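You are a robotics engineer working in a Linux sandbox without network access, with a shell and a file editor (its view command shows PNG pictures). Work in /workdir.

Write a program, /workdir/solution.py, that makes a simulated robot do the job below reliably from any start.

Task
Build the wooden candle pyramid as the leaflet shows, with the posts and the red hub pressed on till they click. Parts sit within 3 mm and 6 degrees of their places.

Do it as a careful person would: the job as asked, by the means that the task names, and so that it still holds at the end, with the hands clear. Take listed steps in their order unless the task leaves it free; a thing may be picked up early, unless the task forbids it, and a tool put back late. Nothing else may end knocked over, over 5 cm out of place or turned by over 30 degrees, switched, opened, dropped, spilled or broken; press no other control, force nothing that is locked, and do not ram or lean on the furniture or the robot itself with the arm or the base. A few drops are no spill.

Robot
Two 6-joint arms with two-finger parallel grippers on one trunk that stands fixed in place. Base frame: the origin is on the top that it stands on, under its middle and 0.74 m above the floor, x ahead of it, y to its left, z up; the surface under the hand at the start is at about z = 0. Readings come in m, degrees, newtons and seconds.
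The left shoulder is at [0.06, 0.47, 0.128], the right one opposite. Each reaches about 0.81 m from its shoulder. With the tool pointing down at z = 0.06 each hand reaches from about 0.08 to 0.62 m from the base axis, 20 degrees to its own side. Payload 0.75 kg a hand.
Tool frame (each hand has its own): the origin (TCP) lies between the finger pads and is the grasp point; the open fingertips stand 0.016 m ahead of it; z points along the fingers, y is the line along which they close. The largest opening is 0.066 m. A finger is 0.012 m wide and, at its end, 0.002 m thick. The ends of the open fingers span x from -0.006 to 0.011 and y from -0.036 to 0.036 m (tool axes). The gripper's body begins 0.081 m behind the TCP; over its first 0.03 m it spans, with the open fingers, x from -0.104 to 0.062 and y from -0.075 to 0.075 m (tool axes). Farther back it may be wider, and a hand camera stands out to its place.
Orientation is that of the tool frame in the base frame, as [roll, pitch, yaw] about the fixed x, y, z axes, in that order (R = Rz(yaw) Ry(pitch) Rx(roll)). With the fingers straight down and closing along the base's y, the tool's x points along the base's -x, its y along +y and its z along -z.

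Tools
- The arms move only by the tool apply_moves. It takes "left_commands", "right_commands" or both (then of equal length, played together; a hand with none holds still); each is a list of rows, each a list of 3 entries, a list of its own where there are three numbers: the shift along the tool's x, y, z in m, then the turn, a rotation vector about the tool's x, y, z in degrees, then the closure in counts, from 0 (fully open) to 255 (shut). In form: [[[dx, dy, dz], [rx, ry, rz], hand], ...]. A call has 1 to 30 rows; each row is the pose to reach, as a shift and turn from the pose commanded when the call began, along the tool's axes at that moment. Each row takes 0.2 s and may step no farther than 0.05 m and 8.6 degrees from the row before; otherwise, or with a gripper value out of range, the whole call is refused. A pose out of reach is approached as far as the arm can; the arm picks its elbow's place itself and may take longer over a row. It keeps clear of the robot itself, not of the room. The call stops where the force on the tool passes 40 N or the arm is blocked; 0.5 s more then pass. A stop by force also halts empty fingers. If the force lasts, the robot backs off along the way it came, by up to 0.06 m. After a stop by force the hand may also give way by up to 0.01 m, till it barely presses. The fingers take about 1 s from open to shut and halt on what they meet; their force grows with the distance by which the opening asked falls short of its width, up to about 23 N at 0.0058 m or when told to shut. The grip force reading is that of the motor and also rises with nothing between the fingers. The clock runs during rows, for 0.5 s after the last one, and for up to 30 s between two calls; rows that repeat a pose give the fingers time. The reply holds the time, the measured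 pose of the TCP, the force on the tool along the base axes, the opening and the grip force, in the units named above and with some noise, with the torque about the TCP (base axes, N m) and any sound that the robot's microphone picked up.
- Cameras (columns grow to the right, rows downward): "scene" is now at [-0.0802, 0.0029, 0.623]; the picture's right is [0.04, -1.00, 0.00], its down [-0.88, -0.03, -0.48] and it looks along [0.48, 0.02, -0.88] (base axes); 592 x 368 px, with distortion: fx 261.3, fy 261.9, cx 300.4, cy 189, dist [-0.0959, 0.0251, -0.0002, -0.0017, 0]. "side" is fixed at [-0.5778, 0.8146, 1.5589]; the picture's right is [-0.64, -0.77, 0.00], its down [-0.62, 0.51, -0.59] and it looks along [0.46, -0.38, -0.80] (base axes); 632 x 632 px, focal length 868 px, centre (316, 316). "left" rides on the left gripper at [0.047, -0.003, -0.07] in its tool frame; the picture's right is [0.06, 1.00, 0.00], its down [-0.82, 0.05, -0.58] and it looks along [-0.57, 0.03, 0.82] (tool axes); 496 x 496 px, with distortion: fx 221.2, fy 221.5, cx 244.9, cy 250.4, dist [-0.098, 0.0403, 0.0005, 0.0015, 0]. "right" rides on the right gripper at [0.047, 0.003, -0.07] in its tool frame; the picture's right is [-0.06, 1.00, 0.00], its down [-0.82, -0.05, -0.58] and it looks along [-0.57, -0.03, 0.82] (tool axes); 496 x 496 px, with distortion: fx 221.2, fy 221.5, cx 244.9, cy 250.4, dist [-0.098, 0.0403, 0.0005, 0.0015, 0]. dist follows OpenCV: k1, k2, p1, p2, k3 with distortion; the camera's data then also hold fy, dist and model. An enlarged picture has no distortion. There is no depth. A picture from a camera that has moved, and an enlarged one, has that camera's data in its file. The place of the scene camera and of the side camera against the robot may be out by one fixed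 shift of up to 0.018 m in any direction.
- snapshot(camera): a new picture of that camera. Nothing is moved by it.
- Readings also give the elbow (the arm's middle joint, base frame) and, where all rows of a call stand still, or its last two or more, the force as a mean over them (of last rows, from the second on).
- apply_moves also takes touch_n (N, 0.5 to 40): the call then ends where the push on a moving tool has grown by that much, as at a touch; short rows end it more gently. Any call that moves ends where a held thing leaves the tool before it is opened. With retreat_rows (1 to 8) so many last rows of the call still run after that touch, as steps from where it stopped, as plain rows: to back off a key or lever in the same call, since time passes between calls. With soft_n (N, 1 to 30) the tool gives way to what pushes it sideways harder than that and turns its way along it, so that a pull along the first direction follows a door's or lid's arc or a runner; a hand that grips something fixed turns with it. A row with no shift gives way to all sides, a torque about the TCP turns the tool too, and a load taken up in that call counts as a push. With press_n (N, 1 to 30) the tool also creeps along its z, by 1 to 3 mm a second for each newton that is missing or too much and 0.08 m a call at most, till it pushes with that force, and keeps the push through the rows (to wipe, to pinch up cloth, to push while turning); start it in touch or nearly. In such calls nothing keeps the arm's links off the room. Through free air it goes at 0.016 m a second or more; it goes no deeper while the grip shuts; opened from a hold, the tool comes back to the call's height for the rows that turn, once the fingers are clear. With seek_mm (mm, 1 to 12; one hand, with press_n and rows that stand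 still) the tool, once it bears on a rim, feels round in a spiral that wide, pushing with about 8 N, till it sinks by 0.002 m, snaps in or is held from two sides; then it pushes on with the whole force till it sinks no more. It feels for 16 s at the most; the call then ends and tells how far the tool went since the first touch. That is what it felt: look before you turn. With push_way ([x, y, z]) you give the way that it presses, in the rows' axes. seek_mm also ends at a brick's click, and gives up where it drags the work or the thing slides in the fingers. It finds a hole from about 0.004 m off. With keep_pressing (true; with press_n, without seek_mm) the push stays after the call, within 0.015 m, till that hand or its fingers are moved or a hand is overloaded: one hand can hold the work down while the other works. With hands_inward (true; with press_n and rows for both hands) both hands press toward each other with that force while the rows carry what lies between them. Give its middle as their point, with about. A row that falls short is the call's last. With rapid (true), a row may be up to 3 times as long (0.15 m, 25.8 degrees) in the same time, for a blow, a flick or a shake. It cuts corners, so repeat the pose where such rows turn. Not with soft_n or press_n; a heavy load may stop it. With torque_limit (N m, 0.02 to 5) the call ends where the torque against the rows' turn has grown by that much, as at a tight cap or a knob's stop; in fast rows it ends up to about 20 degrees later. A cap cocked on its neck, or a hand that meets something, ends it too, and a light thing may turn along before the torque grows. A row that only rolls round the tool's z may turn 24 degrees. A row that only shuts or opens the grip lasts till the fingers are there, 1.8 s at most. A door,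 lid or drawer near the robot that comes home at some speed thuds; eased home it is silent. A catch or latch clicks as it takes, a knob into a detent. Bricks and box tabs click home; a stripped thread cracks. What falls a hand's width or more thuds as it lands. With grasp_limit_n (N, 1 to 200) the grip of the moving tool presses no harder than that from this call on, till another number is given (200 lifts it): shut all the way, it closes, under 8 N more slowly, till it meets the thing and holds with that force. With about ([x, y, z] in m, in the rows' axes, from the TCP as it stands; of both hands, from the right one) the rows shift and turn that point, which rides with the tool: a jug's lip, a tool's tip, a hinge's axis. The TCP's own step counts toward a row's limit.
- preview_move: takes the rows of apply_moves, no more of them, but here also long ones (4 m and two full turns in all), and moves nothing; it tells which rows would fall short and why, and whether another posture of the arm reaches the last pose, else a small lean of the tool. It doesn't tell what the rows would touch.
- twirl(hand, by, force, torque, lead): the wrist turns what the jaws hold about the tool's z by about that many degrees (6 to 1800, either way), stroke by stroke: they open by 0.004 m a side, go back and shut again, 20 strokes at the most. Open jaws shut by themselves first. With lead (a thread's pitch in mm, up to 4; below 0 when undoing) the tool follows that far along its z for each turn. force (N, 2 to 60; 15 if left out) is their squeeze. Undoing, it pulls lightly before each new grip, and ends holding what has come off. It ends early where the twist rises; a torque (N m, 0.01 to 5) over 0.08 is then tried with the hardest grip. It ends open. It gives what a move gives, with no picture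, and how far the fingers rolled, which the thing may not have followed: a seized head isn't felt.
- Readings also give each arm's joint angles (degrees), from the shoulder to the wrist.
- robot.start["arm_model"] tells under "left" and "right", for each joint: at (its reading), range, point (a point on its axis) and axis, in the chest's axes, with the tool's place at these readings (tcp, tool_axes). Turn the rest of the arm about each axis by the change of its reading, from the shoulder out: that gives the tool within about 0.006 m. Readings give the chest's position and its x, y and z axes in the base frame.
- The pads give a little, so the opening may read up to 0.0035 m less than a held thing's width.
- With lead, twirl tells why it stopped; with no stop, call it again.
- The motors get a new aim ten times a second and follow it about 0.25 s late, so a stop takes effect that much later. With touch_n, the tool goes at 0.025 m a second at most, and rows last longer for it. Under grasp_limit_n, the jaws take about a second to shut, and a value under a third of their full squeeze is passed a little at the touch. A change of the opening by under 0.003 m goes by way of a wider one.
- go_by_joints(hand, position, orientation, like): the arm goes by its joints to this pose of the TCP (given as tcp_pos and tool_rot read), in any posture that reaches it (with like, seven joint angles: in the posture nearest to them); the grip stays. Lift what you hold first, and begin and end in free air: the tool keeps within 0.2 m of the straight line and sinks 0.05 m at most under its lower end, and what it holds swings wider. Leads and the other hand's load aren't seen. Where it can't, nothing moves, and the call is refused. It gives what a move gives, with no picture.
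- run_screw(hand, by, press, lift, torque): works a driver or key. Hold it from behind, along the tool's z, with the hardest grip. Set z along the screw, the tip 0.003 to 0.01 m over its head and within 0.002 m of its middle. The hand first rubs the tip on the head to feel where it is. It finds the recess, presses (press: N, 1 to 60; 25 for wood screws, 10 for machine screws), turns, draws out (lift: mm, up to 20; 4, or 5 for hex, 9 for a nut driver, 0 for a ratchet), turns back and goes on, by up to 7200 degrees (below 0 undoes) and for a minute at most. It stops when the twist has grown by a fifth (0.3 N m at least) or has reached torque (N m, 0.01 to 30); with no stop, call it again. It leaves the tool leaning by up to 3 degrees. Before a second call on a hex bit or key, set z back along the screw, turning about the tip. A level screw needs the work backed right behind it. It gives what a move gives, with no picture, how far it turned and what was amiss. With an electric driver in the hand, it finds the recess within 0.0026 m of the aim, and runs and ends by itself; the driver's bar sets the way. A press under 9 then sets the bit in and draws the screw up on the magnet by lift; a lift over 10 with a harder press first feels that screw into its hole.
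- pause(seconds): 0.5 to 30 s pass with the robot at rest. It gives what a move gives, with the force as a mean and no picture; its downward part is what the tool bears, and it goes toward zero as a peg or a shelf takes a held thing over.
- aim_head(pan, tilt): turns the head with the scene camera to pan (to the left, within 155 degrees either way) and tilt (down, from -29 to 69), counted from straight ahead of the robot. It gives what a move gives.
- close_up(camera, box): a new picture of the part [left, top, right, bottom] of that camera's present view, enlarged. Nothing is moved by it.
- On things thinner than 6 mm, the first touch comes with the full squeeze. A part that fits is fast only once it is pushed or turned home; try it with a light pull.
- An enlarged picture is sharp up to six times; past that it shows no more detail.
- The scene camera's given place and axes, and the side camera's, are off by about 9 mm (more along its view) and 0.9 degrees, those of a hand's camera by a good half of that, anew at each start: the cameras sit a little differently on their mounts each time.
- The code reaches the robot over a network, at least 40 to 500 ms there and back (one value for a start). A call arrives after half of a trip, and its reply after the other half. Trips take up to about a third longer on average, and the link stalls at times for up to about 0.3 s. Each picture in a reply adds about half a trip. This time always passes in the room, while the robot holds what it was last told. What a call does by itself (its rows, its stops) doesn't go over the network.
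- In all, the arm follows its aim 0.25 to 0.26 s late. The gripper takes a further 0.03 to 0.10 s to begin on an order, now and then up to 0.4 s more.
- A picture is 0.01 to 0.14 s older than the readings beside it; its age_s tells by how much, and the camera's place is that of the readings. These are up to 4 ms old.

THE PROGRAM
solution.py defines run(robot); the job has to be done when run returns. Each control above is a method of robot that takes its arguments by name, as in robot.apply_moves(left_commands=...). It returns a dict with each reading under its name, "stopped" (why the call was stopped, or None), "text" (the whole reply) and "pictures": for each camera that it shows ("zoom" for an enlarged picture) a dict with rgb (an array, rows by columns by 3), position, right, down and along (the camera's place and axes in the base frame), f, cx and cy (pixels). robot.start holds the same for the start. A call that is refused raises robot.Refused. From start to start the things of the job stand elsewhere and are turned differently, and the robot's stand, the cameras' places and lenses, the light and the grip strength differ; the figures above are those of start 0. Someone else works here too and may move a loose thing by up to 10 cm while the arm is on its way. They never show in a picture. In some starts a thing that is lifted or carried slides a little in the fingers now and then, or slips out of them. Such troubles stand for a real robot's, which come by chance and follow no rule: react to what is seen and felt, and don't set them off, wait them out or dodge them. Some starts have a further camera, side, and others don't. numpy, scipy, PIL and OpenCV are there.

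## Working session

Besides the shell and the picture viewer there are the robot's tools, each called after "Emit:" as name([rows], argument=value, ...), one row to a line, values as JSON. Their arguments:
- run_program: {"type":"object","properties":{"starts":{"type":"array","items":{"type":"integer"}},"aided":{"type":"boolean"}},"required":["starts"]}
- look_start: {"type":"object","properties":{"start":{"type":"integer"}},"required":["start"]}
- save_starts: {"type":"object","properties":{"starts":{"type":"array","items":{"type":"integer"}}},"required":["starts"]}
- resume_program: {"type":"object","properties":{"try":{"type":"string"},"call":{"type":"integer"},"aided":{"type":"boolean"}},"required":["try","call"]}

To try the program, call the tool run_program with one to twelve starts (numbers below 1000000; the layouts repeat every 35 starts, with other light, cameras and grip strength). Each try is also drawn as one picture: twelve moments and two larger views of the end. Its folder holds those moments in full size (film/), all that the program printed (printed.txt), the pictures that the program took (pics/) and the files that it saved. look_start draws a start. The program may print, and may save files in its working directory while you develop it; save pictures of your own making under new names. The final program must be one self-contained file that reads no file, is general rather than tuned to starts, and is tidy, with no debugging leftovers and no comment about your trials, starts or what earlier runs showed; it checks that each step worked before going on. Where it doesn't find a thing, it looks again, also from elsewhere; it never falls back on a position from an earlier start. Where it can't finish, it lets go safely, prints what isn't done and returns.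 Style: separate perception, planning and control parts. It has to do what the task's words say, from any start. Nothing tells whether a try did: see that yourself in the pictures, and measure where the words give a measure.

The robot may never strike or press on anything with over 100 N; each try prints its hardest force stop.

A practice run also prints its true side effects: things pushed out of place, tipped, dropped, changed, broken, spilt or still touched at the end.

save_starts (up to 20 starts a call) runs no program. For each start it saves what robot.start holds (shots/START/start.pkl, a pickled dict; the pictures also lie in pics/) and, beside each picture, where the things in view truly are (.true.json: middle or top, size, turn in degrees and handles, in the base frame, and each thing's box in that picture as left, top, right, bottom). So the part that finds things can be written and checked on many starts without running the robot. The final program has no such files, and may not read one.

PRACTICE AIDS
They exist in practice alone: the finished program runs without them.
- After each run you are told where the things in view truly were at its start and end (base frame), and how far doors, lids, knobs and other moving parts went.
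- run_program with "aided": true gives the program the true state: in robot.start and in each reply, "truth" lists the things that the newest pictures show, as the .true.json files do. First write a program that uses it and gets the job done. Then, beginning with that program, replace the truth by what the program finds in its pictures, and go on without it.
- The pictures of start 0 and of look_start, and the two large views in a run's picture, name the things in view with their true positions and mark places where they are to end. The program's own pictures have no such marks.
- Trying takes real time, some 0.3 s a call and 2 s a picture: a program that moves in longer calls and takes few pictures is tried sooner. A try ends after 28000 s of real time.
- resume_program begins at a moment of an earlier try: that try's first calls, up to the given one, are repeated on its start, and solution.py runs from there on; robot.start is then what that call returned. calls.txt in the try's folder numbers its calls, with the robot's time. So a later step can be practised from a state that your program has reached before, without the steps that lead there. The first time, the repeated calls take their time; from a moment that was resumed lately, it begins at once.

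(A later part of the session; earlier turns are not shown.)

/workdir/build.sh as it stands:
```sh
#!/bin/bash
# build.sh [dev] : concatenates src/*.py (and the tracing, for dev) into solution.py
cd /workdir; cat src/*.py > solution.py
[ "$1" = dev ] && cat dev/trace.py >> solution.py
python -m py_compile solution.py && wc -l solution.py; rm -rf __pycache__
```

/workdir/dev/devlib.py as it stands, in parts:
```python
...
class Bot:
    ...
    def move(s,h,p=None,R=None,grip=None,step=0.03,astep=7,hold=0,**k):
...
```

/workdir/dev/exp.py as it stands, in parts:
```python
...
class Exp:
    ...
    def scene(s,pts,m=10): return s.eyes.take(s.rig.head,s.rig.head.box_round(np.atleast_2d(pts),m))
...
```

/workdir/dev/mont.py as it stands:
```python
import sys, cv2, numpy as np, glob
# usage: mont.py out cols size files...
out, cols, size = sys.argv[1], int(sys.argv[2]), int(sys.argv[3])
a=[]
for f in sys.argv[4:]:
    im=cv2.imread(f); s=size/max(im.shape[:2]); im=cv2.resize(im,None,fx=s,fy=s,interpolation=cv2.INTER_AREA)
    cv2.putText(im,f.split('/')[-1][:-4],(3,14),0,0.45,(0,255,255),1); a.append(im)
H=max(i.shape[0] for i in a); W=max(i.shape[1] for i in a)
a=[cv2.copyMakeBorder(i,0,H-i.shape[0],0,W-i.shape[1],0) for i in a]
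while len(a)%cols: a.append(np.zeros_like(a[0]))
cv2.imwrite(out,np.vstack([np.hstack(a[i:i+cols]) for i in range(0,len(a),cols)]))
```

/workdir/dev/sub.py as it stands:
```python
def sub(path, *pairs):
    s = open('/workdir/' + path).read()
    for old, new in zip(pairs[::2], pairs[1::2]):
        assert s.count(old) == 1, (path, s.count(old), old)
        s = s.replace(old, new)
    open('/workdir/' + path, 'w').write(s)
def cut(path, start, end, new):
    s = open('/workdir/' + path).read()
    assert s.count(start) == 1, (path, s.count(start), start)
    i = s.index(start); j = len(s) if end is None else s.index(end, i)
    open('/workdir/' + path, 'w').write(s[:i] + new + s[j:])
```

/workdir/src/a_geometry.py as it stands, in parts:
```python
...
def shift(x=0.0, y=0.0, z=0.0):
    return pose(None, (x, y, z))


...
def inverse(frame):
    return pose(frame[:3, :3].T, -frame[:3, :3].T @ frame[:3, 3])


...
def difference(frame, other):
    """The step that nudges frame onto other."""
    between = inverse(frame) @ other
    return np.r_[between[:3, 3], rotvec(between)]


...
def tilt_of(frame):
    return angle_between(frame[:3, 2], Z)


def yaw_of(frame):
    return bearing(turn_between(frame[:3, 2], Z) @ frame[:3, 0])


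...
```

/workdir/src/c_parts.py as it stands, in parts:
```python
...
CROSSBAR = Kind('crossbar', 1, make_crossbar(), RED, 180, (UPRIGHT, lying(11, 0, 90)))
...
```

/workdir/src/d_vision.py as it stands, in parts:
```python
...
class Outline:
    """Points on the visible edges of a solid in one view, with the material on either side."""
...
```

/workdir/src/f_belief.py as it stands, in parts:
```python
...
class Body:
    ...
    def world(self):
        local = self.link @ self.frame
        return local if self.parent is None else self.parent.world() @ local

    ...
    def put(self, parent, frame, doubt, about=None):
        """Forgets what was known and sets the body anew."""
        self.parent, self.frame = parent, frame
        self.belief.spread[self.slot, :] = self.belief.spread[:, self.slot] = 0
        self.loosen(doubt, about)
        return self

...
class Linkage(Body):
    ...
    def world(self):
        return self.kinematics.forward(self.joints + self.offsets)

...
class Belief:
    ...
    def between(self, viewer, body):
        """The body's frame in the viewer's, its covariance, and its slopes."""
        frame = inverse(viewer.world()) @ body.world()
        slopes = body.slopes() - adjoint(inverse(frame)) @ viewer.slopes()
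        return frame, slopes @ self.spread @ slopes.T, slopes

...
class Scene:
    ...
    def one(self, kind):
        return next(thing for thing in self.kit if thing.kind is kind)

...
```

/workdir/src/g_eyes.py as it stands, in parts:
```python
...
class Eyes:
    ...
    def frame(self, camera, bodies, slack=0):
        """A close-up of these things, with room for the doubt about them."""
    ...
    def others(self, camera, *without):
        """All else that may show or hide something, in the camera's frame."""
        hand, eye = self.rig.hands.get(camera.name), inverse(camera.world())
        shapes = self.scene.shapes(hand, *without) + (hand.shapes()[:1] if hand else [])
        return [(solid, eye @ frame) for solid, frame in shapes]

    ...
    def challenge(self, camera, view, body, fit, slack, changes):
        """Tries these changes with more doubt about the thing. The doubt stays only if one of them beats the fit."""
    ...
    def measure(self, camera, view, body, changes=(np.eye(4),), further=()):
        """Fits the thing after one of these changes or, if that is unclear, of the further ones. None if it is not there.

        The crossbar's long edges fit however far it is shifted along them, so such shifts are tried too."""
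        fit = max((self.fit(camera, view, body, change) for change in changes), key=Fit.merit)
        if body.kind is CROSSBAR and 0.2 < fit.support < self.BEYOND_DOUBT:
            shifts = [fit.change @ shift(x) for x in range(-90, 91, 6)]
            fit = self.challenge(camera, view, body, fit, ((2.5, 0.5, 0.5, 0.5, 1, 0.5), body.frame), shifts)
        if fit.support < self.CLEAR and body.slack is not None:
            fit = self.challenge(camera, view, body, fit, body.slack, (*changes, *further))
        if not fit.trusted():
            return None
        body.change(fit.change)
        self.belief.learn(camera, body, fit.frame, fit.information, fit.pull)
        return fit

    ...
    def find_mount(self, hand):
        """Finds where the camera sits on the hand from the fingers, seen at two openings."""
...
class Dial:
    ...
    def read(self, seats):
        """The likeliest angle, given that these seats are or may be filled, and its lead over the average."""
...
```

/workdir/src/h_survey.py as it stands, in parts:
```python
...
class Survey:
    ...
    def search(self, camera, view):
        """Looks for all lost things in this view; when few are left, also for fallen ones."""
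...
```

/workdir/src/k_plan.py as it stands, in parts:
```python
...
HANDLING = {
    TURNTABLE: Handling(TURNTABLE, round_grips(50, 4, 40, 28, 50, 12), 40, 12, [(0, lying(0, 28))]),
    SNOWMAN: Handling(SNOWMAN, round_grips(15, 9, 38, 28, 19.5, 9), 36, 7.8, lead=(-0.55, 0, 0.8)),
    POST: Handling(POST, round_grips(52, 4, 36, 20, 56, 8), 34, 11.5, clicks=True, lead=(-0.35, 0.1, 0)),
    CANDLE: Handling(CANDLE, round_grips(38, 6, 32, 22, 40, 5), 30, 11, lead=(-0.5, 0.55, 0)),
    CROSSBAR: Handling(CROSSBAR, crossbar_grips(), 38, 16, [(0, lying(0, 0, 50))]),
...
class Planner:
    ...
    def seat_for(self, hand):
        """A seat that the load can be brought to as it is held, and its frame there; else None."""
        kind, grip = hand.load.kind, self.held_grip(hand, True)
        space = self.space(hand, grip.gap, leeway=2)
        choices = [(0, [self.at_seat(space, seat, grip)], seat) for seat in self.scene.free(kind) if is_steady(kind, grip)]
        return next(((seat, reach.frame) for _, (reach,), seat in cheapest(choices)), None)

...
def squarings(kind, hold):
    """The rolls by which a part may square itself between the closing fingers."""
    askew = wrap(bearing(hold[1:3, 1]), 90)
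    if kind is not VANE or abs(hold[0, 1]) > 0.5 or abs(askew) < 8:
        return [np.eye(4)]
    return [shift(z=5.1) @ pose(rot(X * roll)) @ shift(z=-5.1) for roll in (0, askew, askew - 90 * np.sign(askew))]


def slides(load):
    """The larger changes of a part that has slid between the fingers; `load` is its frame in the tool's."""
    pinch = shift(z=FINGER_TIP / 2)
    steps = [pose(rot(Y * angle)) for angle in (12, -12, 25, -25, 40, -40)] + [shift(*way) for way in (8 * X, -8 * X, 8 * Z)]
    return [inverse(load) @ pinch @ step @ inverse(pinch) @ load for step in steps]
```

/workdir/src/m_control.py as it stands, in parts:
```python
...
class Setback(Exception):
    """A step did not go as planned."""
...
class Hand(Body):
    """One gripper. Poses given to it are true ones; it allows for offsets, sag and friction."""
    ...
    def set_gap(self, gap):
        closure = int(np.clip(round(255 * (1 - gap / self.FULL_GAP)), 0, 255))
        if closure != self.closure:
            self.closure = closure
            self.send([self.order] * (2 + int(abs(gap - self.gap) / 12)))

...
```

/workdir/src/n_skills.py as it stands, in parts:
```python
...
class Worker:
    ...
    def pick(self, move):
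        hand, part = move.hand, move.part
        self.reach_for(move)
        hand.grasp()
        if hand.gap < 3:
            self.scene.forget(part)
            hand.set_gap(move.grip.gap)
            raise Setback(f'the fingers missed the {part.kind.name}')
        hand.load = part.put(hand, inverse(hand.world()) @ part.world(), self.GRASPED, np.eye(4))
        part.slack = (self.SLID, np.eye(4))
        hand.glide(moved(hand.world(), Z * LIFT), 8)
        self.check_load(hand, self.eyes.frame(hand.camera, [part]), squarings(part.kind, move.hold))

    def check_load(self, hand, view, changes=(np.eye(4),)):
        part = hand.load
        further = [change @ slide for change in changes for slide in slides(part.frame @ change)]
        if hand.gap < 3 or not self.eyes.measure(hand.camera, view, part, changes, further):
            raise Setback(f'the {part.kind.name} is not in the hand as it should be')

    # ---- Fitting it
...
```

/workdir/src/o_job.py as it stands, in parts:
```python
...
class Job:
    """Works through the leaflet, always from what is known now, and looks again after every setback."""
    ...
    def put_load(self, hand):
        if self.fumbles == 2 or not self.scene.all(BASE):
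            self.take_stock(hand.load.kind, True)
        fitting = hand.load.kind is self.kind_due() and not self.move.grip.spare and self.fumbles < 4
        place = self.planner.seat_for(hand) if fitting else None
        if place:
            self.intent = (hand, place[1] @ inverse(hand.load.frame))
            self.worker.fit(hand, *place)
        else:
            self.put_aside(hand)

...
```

```bash
cd /workdir && for s in 35002 7002; do grep "crossbar" runs/045_start$s/log.txt | grep -v presence | sed -E 's#(sup [0-9.]+)/[0-9./]{40,}#\1/...#' | cut -c1-150 | sed -n 3,9p; echo; done; cat dev/v145.py | head -30; sed -n 1,30p dev/devlib.py
```

```text
[294|468] ===== PICK crossbar left cost 8.5 grip 8 spare False at [145.3 311.    0. ] yaw 122 tilt 0.0 
[297|476]   fit 112 left crossbar ok sup 1.00 n 169 sur 2.6 [ 0.58  2.32 -0.47  0.14 -0.08  0.18]
[299|478]   fit 113 left crossbar ok sup 1.00 n 164 sur 0.9 [-0.02  0.37 -0.11 -0.02 -0.04  0.03]
[303|484]   fit 114 left crossbar ok sup 0.99 n 137 sur 2.8 [-1.54  1.83 -3.56  0.77  6.56  0.1 ]
[303|484] ----- SET DOWN crossbar [184.2 -62.8   0. ] yaw 90 tilt 0.0
[306|493]   fit 115 left crossbar ok sup 0.92 n 139 sur 2.8 [-0.72  0.1  -0.82 -0.03  1.74  0.18]
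[312|500]   fit 116 left crossbar ok sup 1.00 n 168 sur 0.9 [ 1.26 -0.89  0.05 -0.   -0.3   0.03]

[275|467] ===== PICK crossbar left cost 8.5 grip 8 spare False at [144.  309.8   0. ] yaw 122 tilt 0.0 
[278|475]   fit 106 left crossbar ok sup 1.00 n 171 sur 2.2 [ 1.13  0.26 -1.11  0.08 -0.08  0.44]
[280|477]   fit 107 left crossbar ok sup 1.00 n 166 sur 1.0 [-0.02  0.42 -0.09 -0.02  0.    0.09]
[284|483]   fit 108 left crossbar ok sup 1.00 n 139 sur 2.4 [-1.62 -0.48 -3.63 -0.13  6.45  0.59]
[284|483] ----- SET DOWN crossbar [588.8 524.1   0. ] yaw 180 tilt 0.0
[287|493]   fit 109 left crossbar ok sup 0.74/... n 142 sur 3.3 [-0.19  0.07 -1.44  0.25  3.6   0.06]
[293|504]   fit 110 left crossbar ok sup 1.00 n 173 sur 0.4 [-0.25 -0.45  0.73 -0.04 -0.36 -0.16]

import sys, glob, json, pickle, os
exec(''.join(open(f).read() for f in sorted(glob.glob('/workdir/src/*.py'))))
np.set_printoptions(precision=1, suppress=True, linewidth=220)
def load(j):
    d = json.load(open(j)); d['rgb'] = cv2.imread(j[:-4] + 'png')[:, :, ::-1].copy(); return d
class Fake:
    Refused = KeyError
    def close_up(self, **k): return dict(text='', pictures=dict(zoom=load(self.js.pop(0))))
run = '036_start145'
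robot = Fake(); robot.start = pickle.load(open('shots/145/start.pkl', 'rb'))
job = Job(robot); hand = job.rig.hands['left']
Hand.set_gap = lambda self, gap: robot.start.update({f'{self.name}_finger_gap': (gap - 0.1) / 1000})
js = sorted(glob.glob(f'runs/{run}/pics/0[0-9][0-9]_zoom.json'))
robot.js = [j for j in js if json.load(open(j))['position'][2] < 0.6]
print(job.eyes.find_mount(hand)); hand.set_gap(7.5)
for n in sys.argv[1:]:
    robot.js = [f'runs/{run}/pics/{n}_zoom.json']; view = job.eyes.take(hand.camera, None)
    eye = inverse(hand.camera.world()); others = [(s, eye @ f) for s, f in hand.shapes()[:1]]
    print(n, 'tool tilt', tilt_of(hand.world()))
    best = None
    for pitch in range(-50, 1, 10):
        load_ = inverse(nip(shift(8, 0, 3.5), 180, pitch)); prior = eye @ hand.world() @ load_
        steps = adjoint(inverse(load_)) * (5, 1, 3, 3, 7, 3); spread = steps @ steps.T
        sight = (view, VANE.solid, others)
        f = max(Fit([sight], prior, spread), Fit([sight], prior, spread, best_shift(sight, prior, spread)), key=Fit.merit)
        w = hand.camera.world() @ f.frame; t = inverse(w) @ hand.world()
        print('   ', pitch, f'{f.support:.2f} n {f.count:.0f} sur {f.surprise:.1f} slope {np.degrees(np.arcsin(w[2, 0])):.1f} tip in part', carry(t, np.array([2, 0, 16.])))
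        im = view.rgb.copy()
        for p in Outline(view, VANE.solid, f.frame, others, count=400).pixels: cv2.circle(im, tuple(np.round(p * 16).astype(int)), 14, (0, 255, 255), -1, cv2.LINE_AA, 4)
        cv2.imwrite(f'/tmp/v_{n}_{pitch}.png', im[:, :, ::-1])
import numpy as np, cv2, pickle, time
from scipy.spatial.transform import Rotation as Rot
def rpy(r): return Rot.from_euler('xyz', r, degrees=True).as_matrix()
def rv(v): return Rot.from_rotvec(v, degrees=True).as_matrix()
def torv(R): return Rot.from_matrix(R).as_rotvec(degrees=True)
def down(yaw=0, pitch=0, roll=0):
    """yaw 0: camera on the robot's side looking to +x. pitch>0: fingers lean the way the camera looks"""
    return rv([0,0,yaw]) @ rpy([180,0,180]) @ rv([0,-pitch,0]) @ rv([roll,0,0])
class Bot:
    def __init__(s, robot):
        s.r=robot; s.last=robot.start; s.log=[]; s.n=0
        s.cmd={h:s.pose(h) for h in ('left','right')}
        s.grip={'left':0,'right':0}
    def call(s,name,**k):
        r=getattr(s.r,name)(**k); s.n+=1
        if 'left_tcp_pos' in r: s.last=r
        s.log.append((s.n,name,k,{a:b for a,b in r.items() if a!='pictures'}, {c:{a:b for a,b in p.items() if a!='rgb'} for c,p in r.get('pictures',{}).items()}, dict(s.cmd), s.last if 0 else {a:b for a,b in s.last.items() if a not in('pictures','text')}))
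        return r
    def pose(s,h): return np.array(s.last[h+'_tcp_pos']), rpy(s.last[h+'_tool_rot'])
    def move(s,h,p=None,R=None,grip=None,step=0.03,astep=7,hold=0,**k):
        p0,R0=s.cmd[h]
        p=p0 if p is None else np.array(p,float); R=R0 if R is None else R
        if grip is not None: s.grip[h]=grip
        d=R0.T@(p-p0); w=torv(R0.T@R)
        n=int(max(1,np.ceil(np.linalg.norm(d)/step),np.ceil(np.linalg.norm(w)/astep)))
        if n+hold>30:
            s.move(h,p0+(p-p0)/2,R0@rv(w/2),step=step,astep=astep); return s.move(h,p,R,step=step,astep=astep,hold=hold,**k)
        rows=[[list(d*min(i,n)/n),list(w*min(i,n)/n),int(s.grip[h])] for i in range(1,n+hold+1)]
        s.cmd[h]=(p,R)
        r=s.call('apply_moves',**{h+'_commands':rows},**k)
```

```bash
cd /workdir && export OMP_NUM_THREADS=1; ls shots | tr '\n' ' ' | cut -c1-100; cat > dev/vbar.py <<'E'
import sys, glob, json, pickle, os, time
exec(''.join(open(f).read() for f in sorted(glob.glob('/workdir/src/*.py'))))
np.set_printoptions(precision=1, suppress=True, linewidth=220)
def load(j):
    d = json.load(open(j)); d['rgb'] = cv2.imread(j[:-4] + 'png')[:, :, ::-1].copy(); return d
class Fake:
    Refused = KeyError
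    def close_up(self, **k): return dict(text='', pictures=dict(zoom=load(self.js.pop(0))))
run = '044_start35002'
robot = Fake(); robot.start = pickle.load(open('shots/35002/start.pkl', 'rb'))
job = Job(robot); hand = job.rig.hands['left']; bar = job.scene.one(CROSSBAR)
job.scene.table = (np.array([-100., -700, 0]), np.array([800., 700, 0]))
Hand.set_gap = lambda self, gap: robot.start.update({f'{self.name}_finger_gap': (gap - 0.1) / 1000})
js = sorted(glob.glob(f'runs/{run}/pics/0[0-9][0-9]_zoom.json'))
robot.js = [j for j in js if json.load(open(j))['position'][2] < 0.6]
print(job.eyes.find_mount(hand)); hand.set_gap(40)
job.scene.lost = lambda: [bar] if bar not in job.scene.found else []
def draw(view, name):
    im = view.rgb.copy()
    for p in Outline(view, CROSSBAR.solid, job.rig.belief.between(hand.camera, bar)[0], job.eyes.others(hand.camera, bar), count=400).pixels: cv2.circle(im, tuple(np.round(p * 16).astype(int)), 14, (0, 255, 255), -1, cv2.LINE_AA, 4)
    cv2.imwrite(f'/tmp/b_{name}.png', im[:, :, ::-1])
def take(n):
    robot.js = [f'runs/{run}/pics/{n}_zoom.json']; return job.eyes.take(hand.camera, None)
v = take(348); robot.js = [f'runs/{run}/pics/349_zoom.json'] * 9
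job.survey.search(hand.camera, v); print('found', bar in job.scene.found, bar.world()[:3, 3], yaw_of(bar.world())); draw(take(349), 349)
v = take(353); f = job.eyes.measure(hand.camera, v, bar); print(353, f and f.support); draw(v, 353)
good = bar.frame.copy()
for dx in (-70, -45, -20, -9, -4, 4, 9, 20, 45, 70):
    bar.put(None, good @ shift(dx), (1, 1, 1, 1, 1, 2)); t = time.time(); f = job.eyes.measure(hand.camera, v, bar)
    print('table', dx, f and round(f.support, 2), difference(good, bar.frame), round(time.time() - t, 1))
bar.put(None, good @ shift(-45), (1, 1, 1, 1, 1, 2)); hand.set_gap(21.2)
for n in (360, 364, 371):
    v = take(n)
    if n == 360:
        bar.put(hand, inverse(HANDLING[CROSSBAR].grips[8].frame), Worker.GRASPED, np.eye(4)); bar.slack = (Worker.SLID, np.eye(4)); hand.load = bar
    try: job.worker.check_load(hand, v); print(n, 'ok', inverse(bar.frame)[:3, 3], tilt_of(bar.world()))
    except Setback as e: print(n, e)
    draw(v, n)
E
```

```text
0 1 10 11 12 13 14 140 141 142 143 144 145 146 147 148 149 15 150 151 16 17 18 19 2 20 21 22 23 24 2
```

Emit:
save_starts(starts=[35002])

```text
shots/35002: start.pkl, pics/000_scene.true.json, pics/000_right.true.json, pics/000_left.true.json, pics/000_side.true.json
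```

```bash
cd /workdir && export OMP_NUM_THREADS=1; python dev/vbar.py && python dev/mont.py pics/v.png 5 280 /tmp/b_{349,353,360,364,371}.png
```

```text
True
found True [157.4 351.6  -0.5] 124.03505440476063
353 0.9999827042433141
table -70 1.0 [ 0.7 -0.2  0.1  0.  -0.  -0.1] 4.2
table -45 1.0 [ 1.3 -0.2  0.1  0.  -0.  -0.2] 5.1
table -20 1.0 [ 0.3 -0.1  0.1 -0.  -0.3 -0.1] 4.7
table -9 1.0 [ 1.1 -0.1  0.1  0.   0.1 -0.1] 4.4
table -4 1.0 [-1.9  0.  -0.2 -0.  -0.1  0.2] 0.1
table 4 0.95 [ 1.5  0.   0.2  0.1  1.  -0. ] 0.1
table 9 1.0 [-0.3 -0.   0.  -0.  -0.1  0. ] 3.7
table 20 1.0 [ 0.1  0.   0.1  0.   0.  -0. ] 3.8
table 45 1.0 [-0.3 -0.  -0.  -0.  -0.1  0. ] 3.8
table 70 1.0 [-0.4 -0.  -0.   0.  -0.   0. ] 3.8
360 ok [-77.7   0.1  21.3] 5.417061920729416
364 ok [-81.   -0.   21.5] 19.316441614200336
371 ok [-81.   -0.   21.4] 19.39968326079931
```

View /workdir/pics/v.png

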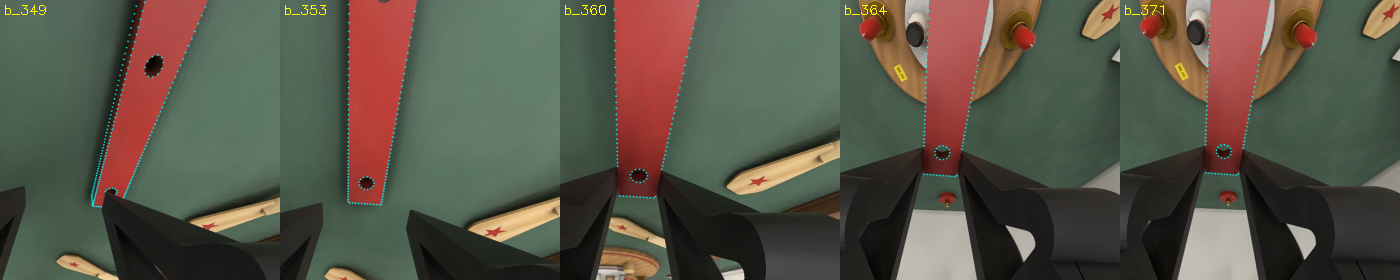

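```bash
cd /workdir && export OMP_NUM_THREADS=1 && python - <<'E'
exec(open('/workdir/dev/sub.py').read())
sub('src/g_eyes.py', '''        if body.kind is CROSSBAR and 0.2 < fit.support < self.BEYOND_DOUBT:
            shifts = [fit.change @ shift(x) for x in range(-90, 91, 6)]
            fit = self.challenge(camera, view, body, fit, ((2.5, 0.5, 0.5, 0.5, 1, 0.5), body.frame), shifts)
        if fit.support < self.CLEAR and body.slack is not None:
            fit = self.challenge(camera, view, body, fit, body.slack, (*changes, *further))
''', '''        if fit.support < self.CLEAR and body.slack is not None:
            fit = self.challenge(camera, view, body, fit, body.slack, (*changes, *further))
        if body.kind is CROSSBAR and 0.2 < fit.support < self.BEYOND_DOUBT:
            shifts = [fit.change @ shift(x) for x in range(-90, 91, 6)]
            fit = self.challenge(camera, view, body, fit, ((2.5, 0.5, 0.5, 0.5, 1, 0.5), body.frame), shifts)
''')
sub('src/n_skills.py', '''        self.check_load(hand, self.eyes.frame(hand.camera, [part]), squarings(part.kind, move.hold))

    def check_load(self, hand, view, changes=(np.eye(4),)):
        part = hand.load
        further = [change @ slide for change in changes for slide in slides(part.frame @ change)]
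        if hand.gap < 3 or not self.eyes.measure(hand.camera, view, part, changes, further):
            raise Setback(f'the {part.kind.name} is not in the hand as it should be')
''', '''        self.check_load(hand, None, squarings(part.kind, move.hold))

    def sees_load(self, hand, view=None, changes=(np.eye(4),)):
        """Measures how the load lies in the fingers, in this picture or a new one; tells whether that worked."""
        part, view = hand.load, view or self.eyes.frame(hand.camera, [hand.load])
        further = [change @ slide for change in changes for slide in slides(part.frame @ change)]
        return hand.gap >= 3 and self.eyes.measure(hand.camera, view, part, changes, further) is not None

    def check_load(self, hand, view, changes=(np.eye(4),)):
        if not self.sees_load(hand, view, changes):
            raise Setback(f'the {hand.load.kind.name} is not in the hand as it should be')
''')
sub('src/o_job.py', '''        place = self.planner.seat_for(hand) if fitting else None
''', '''        place = self.planner.seat_for(hand) if fitting and (not self.fumbles or self.worker.sees_load(hand)) else None
''')
E
./build.sh dev; grep -n "check_load" dev/*.py | cut -c1-120; python dev/vbar.py | grep -v table; python dev/dry.py drop3 3 2>&1 | tail -3
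```

```text
2767 solution.py
dev/vbar.py:36:    try: job.worker.check_load(hand, v); print(n, 'ok', inverse(bar.frame)[:3, 3], tilt_of(bar.world()))
True
found True [157.4 351.6  -0.5] 124.03505440476063
353 0.9999827042433141
360 ok [-77.7   0.1  21.3] 5.439097469700679
364 ok [-80.9  -0.   21.5] 19.319813814534463
371 ok [-81.   -0.   21.4] 19.40301006578347
3 [turntable r1] turR13>t0 turL0 [snowman r1] snoR5 snoR6 snoR19>0 snoR4 [post r1] posR1 posR1 posR16>0 posR0 [candle r1] canR17>0 canR1 [crossbar r1] croL19>t0 croR3 [hub r2] hubR15>t0 hubR0 [vane r2] vanL5~-5 vanL9~95 vanL14>0 vanR4~-5 vanL15>0 vanL5~50 vanL17>0 vanL6~85 vanL14>2 vanL16>t1 vanL20>0 vanL6 | 24s routes 7s
```

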